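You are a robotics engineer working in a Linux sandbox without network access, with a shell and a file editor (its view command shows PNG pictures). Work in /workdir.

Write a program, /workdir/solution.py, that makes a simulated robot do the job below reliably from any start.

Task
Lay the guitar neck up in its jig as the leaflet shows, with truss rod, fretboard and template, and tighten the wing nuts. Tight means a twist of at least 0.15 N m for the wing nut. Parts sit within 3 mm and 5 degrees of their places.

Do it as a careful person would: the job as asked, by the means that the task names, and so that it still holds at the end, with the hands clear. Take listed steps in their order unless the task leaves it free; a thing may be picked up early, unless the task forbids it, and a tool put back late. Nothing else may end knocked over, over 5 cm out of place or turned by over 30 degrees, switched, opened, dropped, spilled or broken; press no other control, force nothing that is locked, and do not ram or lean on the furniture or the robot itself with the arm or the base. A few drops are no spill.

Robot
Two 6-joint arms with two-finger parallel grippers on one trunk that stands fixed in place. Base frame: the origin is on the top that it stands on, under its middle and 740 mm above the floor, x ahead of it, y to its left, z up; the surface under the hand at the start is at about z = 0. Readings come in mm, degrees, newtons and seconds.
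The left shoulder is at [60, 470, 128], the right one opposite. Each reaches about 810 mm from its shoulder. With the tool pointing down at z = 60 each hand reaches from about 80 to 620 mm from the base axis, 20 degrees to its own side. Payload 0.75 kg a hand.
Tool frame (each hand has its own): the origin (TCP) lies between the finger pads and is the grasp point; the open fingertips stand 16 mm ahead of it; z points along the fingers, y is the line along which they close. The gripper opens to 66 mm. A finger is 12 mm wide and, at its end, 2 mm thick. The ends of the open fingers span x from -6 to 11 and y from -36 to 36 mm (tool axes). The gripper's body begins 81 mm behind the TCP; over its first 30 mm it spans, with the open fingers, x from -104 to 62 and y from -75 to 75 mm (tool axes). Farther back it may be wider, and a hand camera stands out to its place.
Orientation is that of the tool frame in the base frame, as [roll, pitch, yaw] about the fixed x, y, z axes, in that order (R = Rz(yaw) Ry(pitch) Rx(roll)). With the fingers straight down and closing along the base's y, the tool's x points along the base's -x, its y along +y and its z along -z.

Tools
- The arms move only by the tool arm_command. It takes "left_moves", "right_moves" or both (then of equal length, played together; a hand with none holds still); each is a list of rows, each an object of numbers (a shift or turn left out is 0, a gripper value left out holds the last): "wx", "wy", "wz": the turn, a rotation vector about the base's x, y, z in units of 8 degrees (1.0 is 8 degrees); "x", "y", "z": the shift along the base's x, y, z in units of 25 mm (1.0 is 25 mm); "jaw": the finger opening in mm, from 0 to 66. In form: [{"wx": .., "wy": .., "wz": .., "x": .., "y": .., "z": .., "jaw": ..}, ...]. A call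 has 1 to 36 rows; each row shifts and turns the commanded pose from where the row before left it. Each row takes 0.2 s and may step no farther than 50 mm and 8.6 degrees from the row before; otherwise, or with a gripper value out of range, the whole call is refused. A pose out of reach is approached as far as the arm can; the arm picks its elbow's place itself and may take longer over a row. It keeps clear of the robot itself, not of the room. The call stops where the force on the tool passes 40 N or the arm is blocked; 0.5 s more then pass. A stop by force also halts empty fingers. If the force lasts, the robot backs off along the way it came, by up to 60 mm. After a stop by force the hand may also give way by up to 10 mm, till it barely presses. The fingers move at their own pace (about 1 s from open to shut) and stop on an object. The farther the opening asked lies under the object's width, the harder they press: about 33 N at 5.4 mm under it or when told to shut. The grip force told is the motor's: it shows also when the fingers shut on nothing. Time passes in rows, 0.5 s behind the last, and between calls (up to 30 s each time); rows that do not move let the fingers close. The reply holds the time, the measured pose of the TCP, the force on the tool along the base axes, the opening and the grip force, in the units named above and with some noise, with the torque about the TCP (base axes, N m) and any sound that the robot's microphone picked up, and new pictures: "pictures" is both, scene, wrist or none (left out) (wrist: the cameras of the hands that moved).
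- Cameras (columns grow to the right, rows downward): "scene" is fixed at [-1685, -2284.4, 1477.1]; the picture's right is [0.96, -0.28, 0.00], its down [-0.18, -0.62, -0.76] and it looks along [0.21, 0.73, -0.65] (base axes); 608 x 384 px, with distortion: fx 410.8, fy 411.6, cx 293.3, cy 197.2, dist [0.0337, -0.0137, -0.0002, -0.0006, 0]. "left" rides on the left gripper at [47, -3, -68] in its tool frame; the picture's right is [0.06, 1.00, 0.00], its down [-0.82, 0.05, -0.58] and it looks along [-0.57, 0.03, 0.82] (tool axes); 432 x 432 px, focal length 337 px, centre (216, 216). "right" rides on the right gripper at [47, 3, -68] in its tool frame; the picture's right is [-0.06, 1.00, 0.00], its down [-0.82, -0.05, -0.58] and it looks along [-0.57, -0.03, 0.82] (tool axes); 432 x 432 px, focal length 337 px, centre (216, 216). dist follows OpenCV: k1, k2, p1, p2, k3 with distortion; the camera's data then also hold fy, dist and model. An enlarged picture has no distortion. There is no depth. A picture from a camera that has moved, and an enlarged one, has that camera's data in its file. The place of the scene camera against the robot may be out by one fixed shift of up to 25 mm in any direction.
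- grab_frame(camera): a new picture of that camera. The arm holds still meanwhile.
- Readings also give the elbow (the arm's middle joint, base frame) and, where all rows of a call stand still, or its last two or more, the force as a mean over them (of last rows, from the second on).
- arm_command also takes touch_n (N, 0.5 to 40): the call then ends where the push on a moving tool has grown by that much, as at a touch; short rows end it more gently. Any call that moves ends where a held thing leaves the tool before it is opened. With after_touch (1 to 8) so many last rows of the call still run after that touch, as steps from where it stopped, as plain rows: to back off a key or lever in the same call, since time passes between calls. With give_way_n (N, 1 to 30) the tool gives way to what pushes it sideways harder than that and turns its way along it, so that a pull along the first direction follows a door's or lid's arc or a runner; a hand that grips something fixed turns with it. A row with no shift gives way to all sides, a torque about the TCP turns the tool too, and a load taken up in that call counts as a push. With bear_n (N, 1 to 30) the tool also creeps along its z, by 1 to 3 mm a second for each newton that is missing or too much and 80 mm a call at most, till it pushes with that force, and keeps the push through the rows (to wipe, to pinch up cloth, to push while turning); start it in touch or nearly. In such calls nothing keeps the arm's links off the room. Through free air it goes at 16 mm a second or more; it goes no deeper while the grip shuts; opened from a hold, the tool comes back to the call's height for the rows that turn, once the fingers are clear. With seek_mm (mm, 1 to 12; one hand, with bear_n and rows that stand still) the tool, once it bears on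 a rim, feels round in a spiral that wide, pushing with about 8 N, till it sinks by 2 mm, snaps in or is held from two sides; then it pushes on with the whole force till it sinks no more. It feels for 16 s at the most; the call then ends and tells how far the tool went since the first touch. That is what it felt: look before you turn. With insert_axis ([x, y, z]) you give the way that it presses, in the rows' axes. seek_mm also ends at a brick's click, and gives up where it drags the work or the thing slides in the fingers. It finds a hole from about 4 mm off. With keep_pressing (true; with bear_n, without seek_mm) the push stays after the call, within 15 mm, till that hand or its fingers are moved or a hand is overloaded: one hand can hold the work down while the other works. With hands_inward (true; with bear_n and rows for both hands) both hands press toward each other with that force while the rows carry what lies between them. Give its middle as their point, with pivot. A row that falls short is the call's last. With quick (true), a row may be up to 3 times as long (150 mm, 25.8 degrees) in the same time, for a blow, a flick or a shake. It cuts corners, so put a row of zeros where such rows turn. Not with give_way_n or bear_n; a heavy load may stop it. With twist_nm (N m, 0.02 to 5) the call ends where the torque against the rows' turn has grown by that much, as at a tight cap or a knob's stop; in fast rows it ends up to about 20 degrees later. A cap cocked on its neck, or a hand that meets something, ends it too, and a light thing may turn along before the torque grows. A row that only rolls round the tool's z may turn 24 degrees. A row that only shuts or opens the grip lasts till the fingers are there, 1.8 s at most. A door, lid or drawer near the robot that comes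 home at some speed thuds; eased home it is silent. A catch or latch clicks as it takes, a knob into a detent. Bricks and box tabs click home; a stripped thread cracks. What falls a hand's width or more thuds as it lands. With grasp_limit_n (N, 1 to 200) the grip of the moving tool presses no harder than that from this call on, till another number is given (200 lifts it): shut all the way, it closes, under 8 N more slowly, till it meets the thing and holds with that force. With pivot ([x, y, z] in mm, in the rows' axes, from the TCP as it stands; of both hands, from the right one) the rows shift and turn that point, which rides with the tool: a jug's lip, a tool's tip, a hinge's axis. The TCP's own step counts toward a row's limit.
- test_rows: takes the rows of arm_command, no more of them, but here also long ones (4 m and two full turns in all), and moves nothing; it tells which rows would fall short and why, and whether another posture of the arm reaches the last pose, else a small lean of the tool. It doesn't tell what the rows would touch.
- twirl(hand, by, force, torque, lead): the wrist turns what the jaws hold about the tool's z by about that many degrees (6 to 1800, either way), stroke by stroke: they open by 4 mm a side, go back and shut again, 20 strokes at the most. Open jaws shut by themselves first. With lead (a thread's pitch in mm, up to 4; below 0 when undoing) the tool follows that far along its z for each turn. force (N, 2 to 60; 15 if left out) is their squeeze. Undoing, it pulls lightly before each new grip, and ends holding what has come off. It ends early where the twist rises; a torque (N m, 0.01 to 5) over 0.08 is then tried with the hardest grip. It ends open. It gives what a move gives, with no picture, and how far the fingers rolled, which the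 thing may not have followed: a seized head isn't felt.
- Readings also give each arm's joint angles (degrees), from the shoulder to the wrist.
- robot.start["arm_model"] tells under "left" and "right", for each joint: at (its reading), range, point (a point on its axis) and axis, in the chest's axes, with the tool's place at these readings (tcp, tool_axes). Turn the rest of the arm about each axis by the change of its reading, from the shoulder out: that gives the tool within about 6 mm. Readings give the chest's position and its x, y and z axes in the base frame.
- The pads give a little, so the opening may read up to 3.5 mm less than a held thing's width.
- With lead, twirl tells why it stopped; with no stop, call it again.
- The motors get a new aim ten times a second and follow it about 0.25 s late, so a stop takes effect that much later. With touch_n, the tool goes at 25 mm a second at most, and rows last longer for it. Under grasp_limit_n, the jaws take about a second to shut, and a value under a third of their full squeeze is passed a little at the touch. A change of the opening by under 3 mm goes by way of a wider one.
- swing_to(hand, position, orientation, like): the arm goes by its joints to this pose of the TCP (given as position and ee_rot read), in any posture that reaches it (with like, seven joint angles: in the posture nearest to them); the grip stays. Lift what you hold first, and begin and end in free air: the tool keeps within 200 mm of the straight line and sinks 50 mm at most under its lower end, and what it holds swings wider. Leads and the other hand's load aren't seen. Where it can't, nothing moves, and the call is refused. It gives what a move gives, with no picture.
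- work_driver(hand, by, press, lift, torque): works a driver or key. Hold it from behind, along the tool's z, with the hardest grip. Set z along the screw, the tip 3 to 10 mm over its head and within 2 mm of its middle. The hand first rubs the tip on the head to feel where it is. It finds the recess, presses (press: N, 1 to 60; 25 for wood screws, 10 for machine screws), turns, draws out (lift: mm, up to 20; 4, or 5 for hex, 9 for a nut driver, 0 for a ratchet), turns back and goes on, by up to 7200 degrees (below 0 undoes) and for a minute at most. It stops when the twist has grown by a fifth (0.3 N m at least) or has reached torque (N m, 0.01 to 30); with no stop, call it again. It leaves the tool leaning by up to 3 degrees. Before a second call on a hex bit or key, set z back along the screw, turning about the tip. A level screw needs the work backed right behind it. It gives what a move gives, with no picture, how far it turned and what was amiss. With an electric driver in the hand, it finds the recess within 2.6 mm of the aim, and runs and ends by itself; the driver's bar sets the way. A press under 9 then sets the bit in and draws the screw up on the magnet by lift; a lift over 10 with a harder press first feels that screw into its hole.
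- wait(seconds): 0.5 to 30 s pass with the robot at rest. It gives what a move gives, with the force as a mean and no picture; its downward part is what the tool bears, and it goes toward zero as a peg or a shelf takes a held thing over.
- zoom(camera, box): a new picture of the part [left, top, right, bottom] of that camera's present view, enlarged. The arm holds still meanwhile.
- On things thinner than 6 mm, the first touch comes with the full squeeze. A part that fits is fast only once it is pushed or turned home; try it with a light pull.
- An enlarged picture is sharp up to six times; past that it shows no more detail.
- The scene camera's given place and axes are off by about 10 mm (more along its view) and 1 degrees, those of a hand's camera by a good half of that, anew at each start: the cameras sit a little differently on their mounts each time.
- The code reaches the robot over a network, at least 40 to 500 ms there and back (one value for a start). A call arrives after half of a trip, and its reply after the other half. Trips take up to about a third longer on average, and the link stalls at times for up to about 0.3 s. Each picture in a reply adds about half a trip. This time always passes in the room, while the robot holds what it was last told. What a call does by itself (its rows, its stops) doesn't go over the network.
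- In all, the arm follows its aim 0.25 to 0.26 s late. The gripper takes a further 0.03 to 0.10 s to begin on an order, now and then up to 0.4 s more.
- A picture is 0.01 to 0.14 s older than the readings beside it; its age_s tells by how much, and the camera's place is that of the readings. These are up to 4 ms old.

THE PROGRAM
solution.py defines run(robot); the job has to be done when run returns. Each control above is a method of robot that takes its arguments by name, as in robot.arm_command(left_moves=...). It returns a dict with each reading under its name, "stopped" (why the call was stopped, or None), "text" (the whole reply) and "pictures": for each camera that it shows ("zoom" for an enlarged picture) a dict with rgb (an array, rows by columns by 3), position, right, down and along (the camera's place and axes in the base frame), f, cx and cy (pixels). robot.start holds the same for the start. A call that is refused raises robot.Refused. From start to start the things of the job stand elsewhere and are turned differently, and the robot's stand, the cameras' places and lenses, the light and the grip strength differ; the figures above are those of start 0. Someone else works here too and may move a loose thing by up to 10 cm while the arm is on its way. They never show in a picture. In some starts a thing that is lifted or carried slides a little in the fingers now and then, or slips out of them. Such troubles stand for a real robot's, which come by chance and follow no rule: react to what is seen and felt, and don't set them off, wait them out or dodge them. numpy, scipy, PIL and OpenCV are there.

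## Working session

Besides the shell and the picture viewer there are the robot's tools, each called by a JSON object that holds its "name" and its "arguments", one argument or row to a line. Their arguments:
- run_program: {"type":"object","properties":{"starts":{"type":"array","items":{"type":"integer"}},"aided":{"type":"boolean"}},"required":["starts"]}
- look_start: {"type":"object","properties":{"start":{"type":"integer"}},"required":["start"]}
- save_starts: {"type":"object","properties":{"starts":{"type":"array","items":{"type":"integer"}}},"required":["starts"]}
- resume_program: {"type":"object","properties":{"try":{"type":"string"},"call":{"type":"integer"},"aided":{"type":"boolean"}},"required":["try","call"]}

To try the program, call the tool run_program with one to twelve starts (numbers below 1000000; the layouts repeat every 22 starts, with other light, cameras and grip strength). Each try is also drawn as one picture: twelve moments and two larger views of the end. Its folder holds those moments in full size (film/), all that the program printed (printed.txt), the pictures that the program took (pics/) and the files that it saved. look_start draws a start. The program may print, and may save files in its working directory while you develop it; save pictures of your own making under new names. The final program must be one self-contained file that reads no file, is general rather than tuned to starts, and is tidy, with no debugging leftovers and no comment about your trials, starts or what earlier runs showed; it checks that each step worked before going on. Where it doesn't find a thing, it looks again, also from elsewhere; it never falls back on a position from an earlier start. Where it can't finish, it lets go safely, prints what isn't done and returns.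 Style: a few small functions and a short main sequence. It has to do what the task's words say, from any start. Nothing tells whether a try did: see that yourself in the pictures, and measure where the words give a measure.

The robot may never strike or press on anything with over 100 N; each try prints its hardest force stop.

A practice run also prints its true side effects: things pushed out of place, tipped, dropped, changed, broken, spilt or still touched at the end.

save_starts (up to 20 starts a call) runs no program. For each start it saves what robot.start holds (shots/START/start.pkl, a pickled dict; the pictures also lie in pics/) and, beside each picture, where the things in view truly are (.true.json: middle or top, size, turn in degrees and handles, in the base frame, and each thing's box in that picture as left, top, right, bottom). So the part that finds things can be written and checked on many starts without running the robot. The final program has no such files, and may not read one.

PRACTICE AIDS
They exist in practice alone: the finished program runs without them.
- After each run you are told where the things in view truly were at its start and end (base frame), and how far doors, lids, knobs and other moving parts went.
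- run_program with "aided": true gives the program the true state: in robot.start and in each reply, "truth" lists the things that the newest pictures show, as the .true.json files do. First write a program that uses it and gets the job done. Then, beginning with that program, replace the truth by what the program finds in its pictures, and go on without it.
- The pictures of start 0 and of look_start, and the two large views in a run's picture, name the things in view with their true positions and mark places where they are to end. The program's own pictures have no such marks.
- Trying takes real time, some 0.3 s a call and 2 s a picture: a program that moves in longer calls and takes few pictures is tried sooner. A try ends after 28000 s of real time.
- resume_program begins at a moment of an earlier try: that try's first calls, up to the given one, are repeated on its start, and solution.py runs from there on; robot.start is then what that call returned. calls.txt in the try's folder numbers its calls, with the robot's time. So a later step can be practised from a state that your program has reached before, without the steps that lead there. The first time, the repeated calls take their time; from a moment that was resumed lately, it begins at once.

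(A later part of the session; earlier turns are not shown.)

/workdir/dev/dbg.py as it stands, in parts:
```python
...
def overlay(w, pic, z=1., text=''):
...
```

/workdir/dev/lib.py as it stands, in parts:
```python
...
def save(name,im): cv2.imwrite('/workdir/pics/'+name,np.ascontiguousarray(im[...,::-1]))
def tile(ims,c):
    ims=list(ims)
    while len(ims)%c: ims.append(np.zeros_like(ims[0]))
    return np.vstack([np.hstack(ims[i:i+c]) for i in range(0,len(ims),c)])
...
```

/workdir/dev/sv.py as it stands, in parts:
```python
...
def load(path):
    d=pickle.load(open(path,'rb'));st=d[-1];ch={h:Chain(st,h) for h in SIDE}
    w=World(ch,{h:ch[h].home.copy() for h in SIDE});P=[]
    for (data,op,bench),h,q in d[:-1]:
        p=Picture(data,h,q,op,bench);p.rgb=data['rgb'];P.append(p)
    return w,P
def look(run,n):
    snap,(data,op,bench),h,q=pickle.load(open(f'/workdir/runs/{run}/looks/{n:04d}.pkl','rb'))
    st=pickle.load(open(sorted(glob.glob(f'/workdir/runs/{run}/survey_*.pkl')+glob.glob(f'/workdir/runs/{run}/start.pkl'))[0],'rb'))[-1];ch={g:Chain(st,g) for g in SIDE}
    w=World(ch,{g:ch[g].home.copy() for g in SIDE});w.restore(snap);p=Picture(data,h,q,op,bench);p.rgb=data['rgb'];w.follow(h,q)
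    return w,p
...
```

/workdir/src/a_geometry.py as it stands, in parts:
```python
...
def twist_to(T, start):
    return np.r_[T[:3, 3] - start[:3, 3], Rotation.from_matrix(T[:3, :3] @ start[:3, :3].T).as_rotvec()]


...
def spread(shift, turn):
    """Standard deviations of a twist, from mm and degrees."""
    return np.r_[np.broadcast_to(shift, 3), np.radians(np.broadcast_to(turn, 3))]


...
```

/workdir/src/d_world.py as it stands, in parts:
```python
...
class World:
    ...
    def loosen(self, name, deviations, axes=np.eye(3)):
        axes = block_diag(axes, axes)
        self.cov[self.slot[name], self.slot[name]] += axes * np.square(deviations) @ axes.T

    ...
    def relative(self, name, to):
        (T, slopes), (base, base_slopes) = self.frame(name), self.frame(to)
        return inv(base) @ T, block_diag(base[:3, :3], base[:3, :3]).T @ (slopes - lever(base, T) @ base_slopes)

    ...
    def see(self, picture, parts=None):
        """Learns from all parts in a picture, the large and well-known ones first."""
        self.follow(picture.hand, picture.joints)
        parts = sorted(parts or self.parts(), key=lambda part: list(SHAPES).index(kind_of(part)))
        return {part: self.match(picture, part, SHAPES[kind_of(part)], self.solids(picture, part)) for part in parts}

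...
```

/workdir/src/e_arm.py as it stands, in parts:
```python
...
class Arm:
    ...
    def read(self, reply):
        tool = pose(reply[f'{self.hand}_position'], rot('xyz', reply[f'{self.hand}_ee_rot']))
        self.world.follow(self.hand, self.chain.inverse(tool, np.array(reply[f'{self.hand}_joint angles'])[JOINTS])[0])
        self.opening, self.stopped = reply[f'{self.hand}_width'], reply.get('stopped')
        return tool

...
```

View /workdir/pics/a.png

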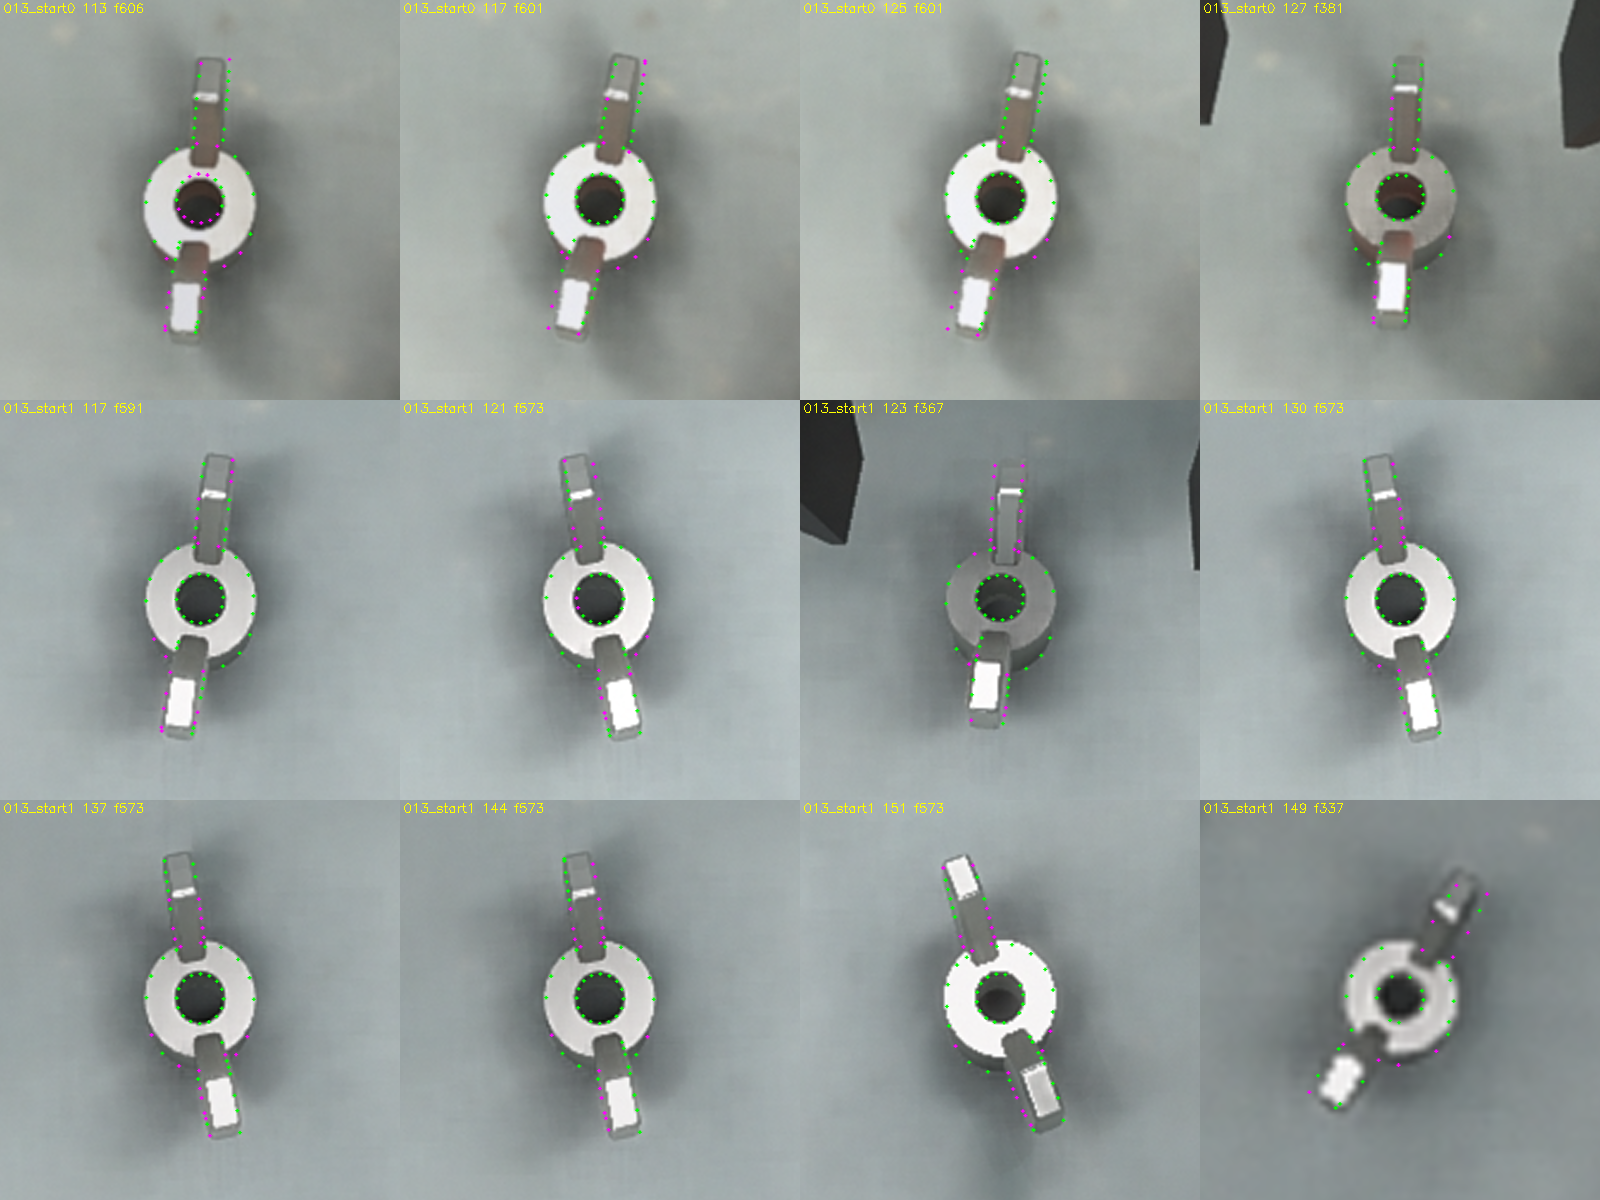

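```bash
cd /workdir; cut -c1-190 runs/013_start2/printed.txt | grep -E "lower|felt|INSERT|SEATED|CHECK|TAKE|RECOV|NOTE|REFUS" ; echo; cut -c1-190 runs/013_start12/printed.txt | grep -E "lower|felt|INSERT|SEATED|CHECK|TAKE|RECOV|NOTE|REFUS" | head -50
```

```text
[22 31s] CHECKPOINT survey cpu 38
[28 72s] lower 23.4 tool [223.01 -96.18  19.79] give [-0.03  0.3  -0.05 -0.   -0.   -0.21] F [1.8, 1.0, 2.3] M [-0.09, -0.02, 0.03] w 66.1
[30 76s] TAKE neck True
[44 101s] lower 7.9 tool [363.53 -59.19  42.8 ] give [-0.21  0.31 -0.26  0.06  0.03 -0.12] F [0.6, 0.3, -2.5] M [-0.12, -0.02, 0.08] w 51.1
[45 103s] lower 6.2 tool [363.7  -59.07  38.29] give [ 0.05  0.49  1.45  0.06  0.03 -0.12] F [-0.5, -2.7, 2.9] M [-0.08, -0.12, -0.02] w 51.1
[45 103s] INSERT neck True [ 0.19 -0.22  0.27 -0.08  0.11 -0.09]
[50 110s] SEATED neck True [-0.08  0.3   0.02  0.02 -0.01 -0.11]
[50 110s] CHECKPOINT neck cpu 49
[60 127s] lower 10.1 tool [455.58 137.98  33.05] give [-0.21 -0.38  0.13 -0.08  0.09  0.02] F [0.8, -0.6, 2.3] M [0.1, 0.03, -0.01] w 23.7
[62 131s] TAKE rod True
[76 154s] lower 8.0 tool [364.7   52.03  56.83] give [ 0.02 -0.07  1.93  0.11 -0.12  0.22] F [1.7, -2.0, 7.2] M [0.2, 0.07, -0.02] w 5.4
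[76 154s] INSERT rod True [-0.14 -0.14  7.46  0.16  0.24  0.34]
[81 162s] SEATED rod True [-0.01  0.42  0.03 -0.01 -0.01  0.3 ]
[81 162s] CHECKPOINT rod cpu 59
[90 180s] lower 35.7 tool [ 358.69 -435.72   20.69] give [-0.23  0.18 -0.22  0.01  0.14 -0.14] F [0.1, -0.5, 2.1] M [-0.03, 0.08, 0.02] w 53.9
[92 184s] TAKE block True
[98 194s] lower 7.6 tool [199.62  -0.63  19.44] give [ 0.11  0.56  1.78  0.2  -0.1  -0.  ] F [1.0, 0.9, 2.9] M [0.01, -0.07, 0.06] w 31.1
[102 199s] CHECKPOINT SET DOWN block(200.2,-1.6,-0.0 yaw 0.18 tilt 0.00) cpu 65
[112 219s] lower 13.5 tool [200.09  21.73  42.13] give [-0.3  -0.35 -0.58  0.12  0.18  0.01] F [0.3, -0.8, 2.3] M [0.12, 0.02, -0.04] w 23.5
[114 222s] TAKE pin 0 True
[125 240s] lower 7.9 tool [380.69 263.03  68.6 ] give [-0.18 -0.2  -0.23  0.01  0.1   0.11] F [0.6, -0.2, 2.3] M [0.06, 0.03, -0.03] w 4.6
[126 242s] lower 6.2 tool [380.92 263.07  63.11] give [ 0.05 -0.21  0.43  0.01  0.1   0.12] F [0.5, -0.1, 4.2] M [0.09, 0.09, 0.03] w 4.6
[126 242s] INSERT pin 0 True [ 0.12 -0.03 -0.15 -0.1   0.04  0.25]
[131 248s] SEATED pin 0 True [0.08 0.   0.   0.   0.   0.  ]
[131 248s] CHECKPOINT pin 0 cpu 74
[138 264s] lower 14.8 tool [199.78 -22.7   42.67] give [ 0.04  0.63  0.05 -0.1   0.1  -0.  ] F [0.4, 1.6, 1.2] M [-0.07, -0.02, 0.05] w 24.2
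[140 267s] TAKE pin 1 True
[153 287s] lower 8.0 tool [ 351.62 -123.7    71.15] give [-0.03  0.01  0.37  0.06  0.01 -0.07] F [-0.2, 0.7, 2.3] M [-0.06, 0.01, 0.04] w 4.7
[154 288s] lower 5.7 tool [ 351.41 -123.78   65.76] give [-0.2  -0.06  0.64 -0.02  0.06 -0.16] F [0.5, 0.7, 2.6] M [-0.07, 0.02, 0.02] w 4.7
[154 288s] INSERT pin 1 True [ 0.42 -0.06  0.43 -0.13 -0.02  0.01]
[159 295s] SEATED pin 1 True [-0.31  0.17  0.03 -0.02  0.    0.  ]
[159 295s] CHECKPOINT pin 1 cpu 83
[165 306s] lower 34.0 tool [198.84   0.35  21.63] give [-0.18  0.14  1.22 -0.1  -0.   -0.22] F [0.2, 0.9, 1.2] M [-0.07, -0.03, 0.03] w 53.6
[167 310s] TAKE block True
[173 321s] lower 12.9 tool [ 361.93 -435.53   19.82] give [ 0.15  0.97  1.42  0.09 -0.   -0.11] F [-2.6, -0.4, 6.1] M [-0.02, -0.05, 0.07] w 31.1
[177 326s] CHECKPOINT SET DOWN block(361.4,-435.3,-0.0 yaw -90.02 tilt 0.00) cpu 88
[187 343s] lower 9.8 tool [517.18 136.67  30.01] give [-0.11 -0.72  0.23 -0.05 -0.06 -0.03] F [1.9, -1.3, 1.9] M [0.08, 0.02, -0.05] w 65.7
[189 347s] TAKE board True
[201 368s] lower 8.2 tool [364.06  51.07  67.44] give [ 0.21 -0.5   0.22 -0.    0.01  0.14] F [0.5, -0.8, 2.1] M [0.1, 0.03, -0.05] w 49.0
[202 369s] lower 5.9 tool [364.09  51.17  60.95] give [ 0.27 -0.47 -0.41  0.1   0.01  0.15] F [0.3, -1.4, 1.3] M [0.08, 0.01, -0.06] w 49.0
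[203 371s] lower 6.5 tool [364.    50.88  57.25] give [ 0.2  -0.81  2.38 -0.   -0.09  0.15] F [1.3, -1.3, 7.6] M [0.12, -0.06, -0.01] w 49.0
[203 371s] INSERT board True [0.49 0.11 0.93 0.1  0.12 0.22]
[208 378s] SEATED board True [ 0.53  0.1  -0.05 -0.04  0.    0.19]
[208 378s] CHECKPOINT board cpu 97
[216 392s] lower 9.6 tool [ 489.81 -346.5    29.68] give [-0.23  0.37 -0.19  0.07  0.05 -0.04] F [0.1, -0.2, 2.6] M [-0.05, 0.06, 0.06] w 65.9
[218 396s] TAKE template True
[229 415s] lower 8.7 tool [ 363.8  -269.72   59.44] give [ 0.15 -0.17  4.5  -0.06 -0.03 -0.07] F [-0.6, -2.2, 13.6] M [-0.07, 0.11, 0.01] w 51.6
[230 416s] lower 1.8 tool [ 363.7  -269.9    59.13] give [ 0.05 -0.37  6.03 -0.06 -0.03 -0.17] F [-3.0, -3.6, 16.4] M [-0.08, 0.2, -0.02] w 51.6
[231 424s] felt tool [ 363.1  -270.03   51.46] give [-0.52 -0.55 -1.68 -0.26 -0.04  0.23] F [-1.1, -1.6, 2.1] M [-0.04, -0.22, 0.09] w 51.5
[231 424s] INSERT template True [ 0.7  -0.52  1.19  0.05 -0.29  0.21]
[236 430s] SEATED template True [ 0.25 -0.1  -0.04  0.01  0.01 -0.07]
[236 430s] CHECKPOINT template cpu 104
[240 443s] TAKE bar 1 False
[245 452s] RECOVERED bar 1
[251 464s] lower 11.1 tool [516.25 -83.71  22.53] give [-0.6   0.39  1.25  0.09  0.2  -0.08] F [1.3, 0.6, 1.8] M [-0.07, 0.03, 0.07] w 41.7
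[253 468s] TAKE bar 1 True
[259 478s] lower 13.8 tool [197.82   1.82  18.76] give [-0.08  0.29  1.87 -0.05 -0.08 -0.2 ] F [0.4, 0.1, 8.5] M [-0.21, 0.04, -0.01] w 22.7
[263 483s] CHECKPOINT SET DOWN bar 1(199.9,0.6,-0.0 yaw 59.71 tilt 0.00) cpu 122
[271 500s] lower 17.1 tool [199.9    1.97  20.54] give [-0.26  0.2  -0.16  0.   -0.01  0.07] F [0.5, -1.1, 2.0] M [0.12, -0.01, -0.04] w 41.8
[273 504s] TAKE bar 1 True
[282 518s] lower 7.5 tool [363.42 166.76  91.4 ] give [ 0.64 -0.44  0.08  0.   -0.    0.01] F [1.8, -1.1, 2.3] M [0.06, 0.03, -0.07] w 22.7
[283 519s] lower 5.9 tool [363.26 166.59  86.01] give [ 0.48 -0.66  0.58  0.   -0.    0.01] F [1.0, -0.1, 2.4] M [0.06, 0.1, -0.05] w 22.7
[284 520s] lower 5.4 tool [362.99 166.71  80.52] give [ 0.21 -0.59  0.46  0.   -0.    0.01] F [0.1, 0.5, 2.3] M [0.03, 0.1, -0.07] w 22.7
[285 522s] lower 5.5 tool [363.23 166.83  74.53] give [ 0.45 -0.52 -0.06  0.   -0.    0.02] F [0.9, -0.7, 1.9] M [0.08, 0.09, -0.06] w 22.7
[286 524s] lower 6.0 tool [363.16 166.75  68.15] give [ 0.39 -0.65 -0.47  0.01 -0.01  0.02] F [1.6, 0.6, 3.0] M [0.08, 0.08, -0.04] w 22.7
[286 524s] INSERT bar 1 True [ 0.36  0.25  0.74 -0.08  0.32  0.  ]
[291 530s] SEATED bar 1 True [ 0.4  -0.29  0.05  0.12  0.01  0.13]
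[291 530s] CHECKPOINT bar 1 cpu 131
[298 544s] lower 16.1 tool [ 541.98 -217.87   20.81] give [-0.86 -0.06 -0.37  0.17  0.12 -0.14] F [0.4, -0.6, 2.4] M [-0.05, 0.07, 0.05] w 41.7
[300 548s] TAKE bar 0 True
[309 562s] lower 8.9 tool [356.17 -31.62  87.92] give [-0.16  0.79 -1.21 -0.09  0.2  -0.03] F [-0.4, 0.5, 2.6] M [-0.09, 0.09, 0.0] w 22.8
[310 564s] lower 7.2 tool [355.71 -32.01  81.03] give [-0.63  0.45 -0.95  0.1   0.2   0.04] F [0.8, -0.1, 1.6] M [-0.1, 0.09, 0.03] w 22.8
[311 565s] lower 6.9 tool [355.75 -31.8   74.18] give [-0.61  0.71 -0.97  0.01  0.2   0.01] F [0.8, 0.9, 1.2] M [-0.08, 0.09, 0.0] w 22.8
[312 566s] lower 6.9 tool [355.59 -31.89  67.99] give [-0.78  0.67 -0.33  0.1   0.2   0.04] F [1.3, 1.1, 2.0] M [-0.08, 0.11, 0.01] w 22.8
[313 568s] lower 6.0 tool [355.84 -31.57  64.52] give [-0.57  1.    2.16  0.19 -0.1  -0.02] F [-0.1, -0.9, 7.1] M [-0.09, -0.07, 0.04] w 22.8
[313 568s] INSERT bar 0 True [-1.17 -0.39 -0.62 -0.03  0.14 -0.02]
[318 575s] SEATED bar 0 True [-0.19 -0.27 -0.01  0.   -0.   -0.06]
[318 575s] CHECKPOINT bar 0 cpu 140

[22 32s] CHECKPOINT survey cpu 38
[29 75s] lower 23.0 tool [155.46  98.05  18.55] give [-0.74 -0.18 -1.7   0.03 -0.03  0.03] F [0.8, 3.1, 2.3] M [-0.09, -0.03, 0.06] w 66.1
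[31 78s] TAKE neck True
[46 112s] lower 7.2 tool [363.99 -63.94  42.18] give [-0.16  0.71  0.89  0.08  0.09  0.08] F [0.3, -0.3, -2.0] M [-0.18, -0.02, 0.07] w 51.0
[47 114s] lower 4.6 tool [364.22 -63.36  39.91] give [0.06 1.36 3.2  0.08 0.09 0.08] F [-1.3, -2.7, 3.8] M [0.03, -0.1, 0.1] w 51.0
[48 115s] lower 2.3 tool [364.21 -63.39  39.88] give [ 0.07  1.36  5.48  0.08 -0.01  0.08] F [-1.0, -1.3, 6.2] M [-0.1, -0.2, 0.03] w 51.0
[49 123s] felt tool [364.8  -64.11  35.43] give [ 0.74  0.86  1.07  0.18 -0.31  0.28] F [1.2, -0.4, 0.1] M [-0.03, 0.08, 0.14] w 51.0
[49 123s] INSERT neck True [-0.42  0.47 -0.33  0.25  0.13  0.11]
[54 131s] SEATED neck True [-0.53  0.31 -0.07  0.01 -0.04 -0.03]
[54 131s] CHECKPOINT neck cpu 51
[63 147s] lower 9.0 tool [464.57 119.94  33.26] give [-0.32 -0.09 -0.26  0.17  0.04  0.2 ] F [0.9, -0.6, 2.8] M [0.08, 0.04, -0.07] w 24.5
[65 150s] TAKE rod True
[79 173s] lower 7.1 tool [366.63  53.63  57.  ] give [-0.03  0.08  2.36 -0.07 -0.07 -0.03] F [-3.2, 5.6, 3.0] M [-0.05, -0.07, -0.01] w 5.3
[80 175s] lower 2.0 tool [366.64  53.62  56.92] give [-0.02  0.08  4.26 -0.07 -0.07 -0.03] F [-1.8, 3.7, 6.4] M [0.07, -0.01, -0.07] w 5.3
[80 175s] INSERT rod True [-0.62 -0.31  8.29  0.16 -0.17 -0.11]
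[85 181s] SEATED rod True [-0.05  0.28  0.01 -0.   -0.01  0.28]
[85 181s] CHECKPOINT rod cpu 60
[93 198s] lower 35.9 tool [ 391.8  -464.76   20.47] give [-0.61  1.17 -0.62 -0.01  0.45 -0.09] F [0.8, -0.9, 1.9] M [0.03, 0.09, 0.04] w 54.2
[95 201s] TAKE block True
[101 211s] lower 8.2 tool [199.52  -2.13  20.8 ] give [-0.69 -0.15  3.12  0.2  -0.09 -0.1 ] F [1.1, 2.7, 10.8] M [-0.11, 0.04, 0.09] w 31.1
[105 216s] CHECKPOINT SET DOWN block(199.5,-3.0,-0.0 yaw -0.33 tilt 0.00) cpu 66
[114 234s] lower 14.2 tool [199.54  17.8   42.  ] give [-0.51  0.35 -0.63  0.02  0.21  0.04] F [0.6, -1.8, 2.2] M [0.08, 0.04, -0.04] w 23.9
[116 237s] TAKE pin 0 True
[127 254s] lower 7.4 tool [384.92 261.51  68.37] give [ 0.02 -0.93  0.04 -0.08  0.26  0.04] F [1.4, 0.6, 2.5] M [0.09, 0.05, -0.08] w 4.4
[128 256s] lower 5.6 tool [384.92 261.24  61.99] give [ 0.05 -1.24 -0.74 -0.08  0.26  0.04] F [0.5, 0.1, 2.2] M [0.06, 0.05, -0.09] w 4.4
[128 256s] INSERT pin 0 True [ 1.06 -0.18 -0.52 -0.31 -0.08  0.12]
[133 262s] SEATED pin 0 True [-1.13 -1.3  -0.19  0.06 -0.    0.  ]
[133 262s] CHECKPOINT pin 0 cpu 74
[143 282s] lower 13.8 tool [198.59 -25.61  43.19] give [-0.84 -0.56  0.32  0.    0.05  0.02] F [0.1, 1.1, 1.1] M [-0.07, 0.0, 0.08] w 24.3
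[145 285s] TAKE pin 1 True
[156 301s] lower 8.2 tool [ 350.06 -122.31   71.36] give [-0.15  0.26  0.   -0.   -0.01  0.08] F [0.9, -0.1, 2.9] M [-0.08, 0.02, 0.08] w 4.5
[157 303s] lower 6.1 tool [ 350.8  -122.07   70.1 ] give [ 0.56  0.57  4.89  0.21 -0.24 -0.03] F [0.8, -2.0, 9.9] M [-0.16, 0.18, 0.0] w 4.5
[158 310s] felt tool [ 349.65 -123.08   61.17] give [-0.58 -0.38 -4.14 -0.09  0.05 -0.42] F [-0.4, -2.3, -0.7] M [0.14, -0.13, -0.08] w 4.5
[158 310s] INSERT pin 1 True [ 0.64 -0.52 -4.77 -0.01 -0.18 -0.52]
[163 317s] SEATED pin 1 True [-0.4  -0.38 -0.01  0.03 -0.   -0.  ]
[163 317s] CHECKPOINT pin 1 cpu 83
[170 331s] lower 36.4 tool [199.02  -2.82  20.71] give [-0.92  1.24  0.01  0.26  0.12  0.04] F [0.0, 0.6, 2.5] M [-0.11, 0.05, 0.04] w 53.8
[172 335s] TAKE block True
[178 345s] lower 11.5 tool [ 392.69 -464.46   18.65] give [ 0.07  0.97  1.6   0.1   0.09 -0.11] F [-1.0, -0.4, 3.7] M [-0.07, 0.2, 0.02] w 31.3
[182 350s] CHECKPOINT SET DOWN block(395.1,-465.5,-0.0 yaw -97.24 tilt 0.00) cpu 88
[191 367s] lower 9.7 tool [528.23 127.01  31.12] give [ 0.14 -0.64  0.97 -0.1   0.03  0.11] F [2.4, -1.0, 3.1] M [0.09, 0.05, -0.02] w 65.7
[193 370s] TAKE board True
[207 394s] lower 8.2 tool [365.55  56.51  67.66] give [-0.03 -0.56  0.78  0.01 -0.02  0.22] F [1.7, -1.2, 2.4] M [0.24, 0.02, -0.03] w 48.9
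[208 396s] lower 5.2 tool [365.79  55.71  64.29] give [ 0.18 -1.4   2.62 -0.11 -0.21  0.25] F [2.4, -1.6, 7.0] M [0.26, 0.03, -0.15] w 48.9
[209 397s] lower 3.4 tool [366.42  54.91  64.02] give [ 0.78 -2.2   5.7  -0.43 -0.48  0.1 ] F [2.6, -1.2, 11.3] M [0.26, 0.07, -0.18] w 48.9
[210 405s] felt tool [364.22  57.19  58.44] give [-1.36  0.06  0.05  0.1  -0.03  0.42] F [-3.2, 4.7, 2.6] M [-0.02, -0.18, 0.2] w 48.9
[211 407s] lower 5.4 tool [365.26  55.59  58.49] give [-0.37 -1.54  5.48 -0.32 -0.29  0.27] F [0.7, 0.4, 8.5] M [0.18, -0.01, 0.08] w 48.9
[212 415s] felt tool [365.38  55.58  58.51] give [-0.27 -1.54  5.49 -0.53 -0.37  0.38] F [-3.3, 6.0, 7.0] M [0.01, 0.09, 0.06] w 48.9
[212 415s] INSERT board True [ 1.3  -0.59  2.65  0.44 -0.5   0.61]
[217 421s] SEATED board True [ 0.94  0.04 -0.04 -0.    0.01  0.28]
```

```bash
cd /workdir; cat > dev/y4.py <<'E'
exec(open('/workdir/dev/sv.py').read())
ims=[]
for run,n in [('013_start12',220),('013_start12',222),('013_start12',217),('013_start2',236),('013_start12',182),('013_start12',90)]:
    w,p=look(run,n);a=w.relative('neck','jig')[0];w.loosen('neck',spread([.8,.5,.1],[.03,.02,.1]));r=w.see(p);print(run,n,{k:round(v,2) for k,v in r.items() if v is not None},twist_to(w.relative('neck','jig')[0],a)[:3])
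    ims.append(overlay(w,p,1.5,f'{run} {n}'))
save('a.png',tile(ims,3))
E
OMP_NUM_THREADS=1 python3 dev/y4.py; python3 -c "
import pickle;s=pickle.load(open('shots/0/start.pkl','rb'));print(s['arm_model']['left'])"
```

```text
013_start12 220 {'jig': np.float64(0.28), 'neck': np.float64(0.15), 'board': np.float64(0.92), 'template': np.float64(1.0), 'bar 1': np.float64(0.88), 'nut 3': np.float64(0.5)} [-0.17  0.51 -0.1 ]
013_start12 222 {'jig': np.float64(0.73), 'neck': np.float64(0.31), 'template': np.float64(0.96), 'bar 1': np.float64(0.86)} [ 0.   -0.01  0.02]
013_start12 217 {'jig': np.float64(0.76), 'neck': np.float64(0.92), 'board': np.float64(0.83), 'template': np.float64(0.89), 'bar 0': np.float64(0.18), 'bar 1': np.float64(1.0), 'block': np.float64(0.74), 'nut 3': np.float64(0.55)} [ 0.39 -0.26 -0.01]
013_start2 236 {'jig': np.float64(0.53), 'neck': np.float64(0.34), 'board': np.float64(0.86), 'template': np.float64(1.0), 'bar 0': np.float64(1.0), 'bar 1': np.float64(0.75)} [-0.01  0.18  0.02]
013_start12 182 {'jig': np.float64(1.0), 'neck': np.float64(1.0), 'template': np.float64(1.0), 'block': np.float64(1.0)} [ 0.39 -0.36 -0.01]
013_start12 90 {'template': np.float64(1.0), 'block': np.float64(1.0), 'pin 0': np.float64(1.0), 'pin 1': np.float64(1.0)} [-0.01  0.01  0.01]
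{'at': [50.83, 12.02, 0.0, 66.7, 0.05, 102.47, 50.46], 'range': [[-175.0, 175.0], [-104.0, 70.0], [0.0, 0.0], [2.0, 178.0], [-175.0, 175.0], [-105.0, 126.0], [-175.0, 175.0]], 'point': [[60.0, 470.0, -48.0], [60.0, 470.0, 0.0], [60.0, 470.0, 0.0], [136.2, 376.4, 281.1], [260.1, 224.3, 320.2], [322.1, 148.3, 339.7], [320.6, 149.9, 235.0]], 'axis': [[0.0, 0.0, -1.0], [0.7753, 0.6316, 0.0], [0.0, 0.0, 0.0], [0.7753, 0.6316, 0.0], [-0.6194, 0.7603, -0.1956], [0.7754, 0.6315, -0.0009], [0.0138, -0.0156, 0.9998]], 'slides': [False, False, False, False, False, False, False], 'tcp': [319.4, 151.4, 140.0], 'tool_axes': [[-0.9999, 0.0057, 0.0131], [0.0059, 0.9999, 0.0156], [-0.013, 0.0156, -0.9998]]}
```

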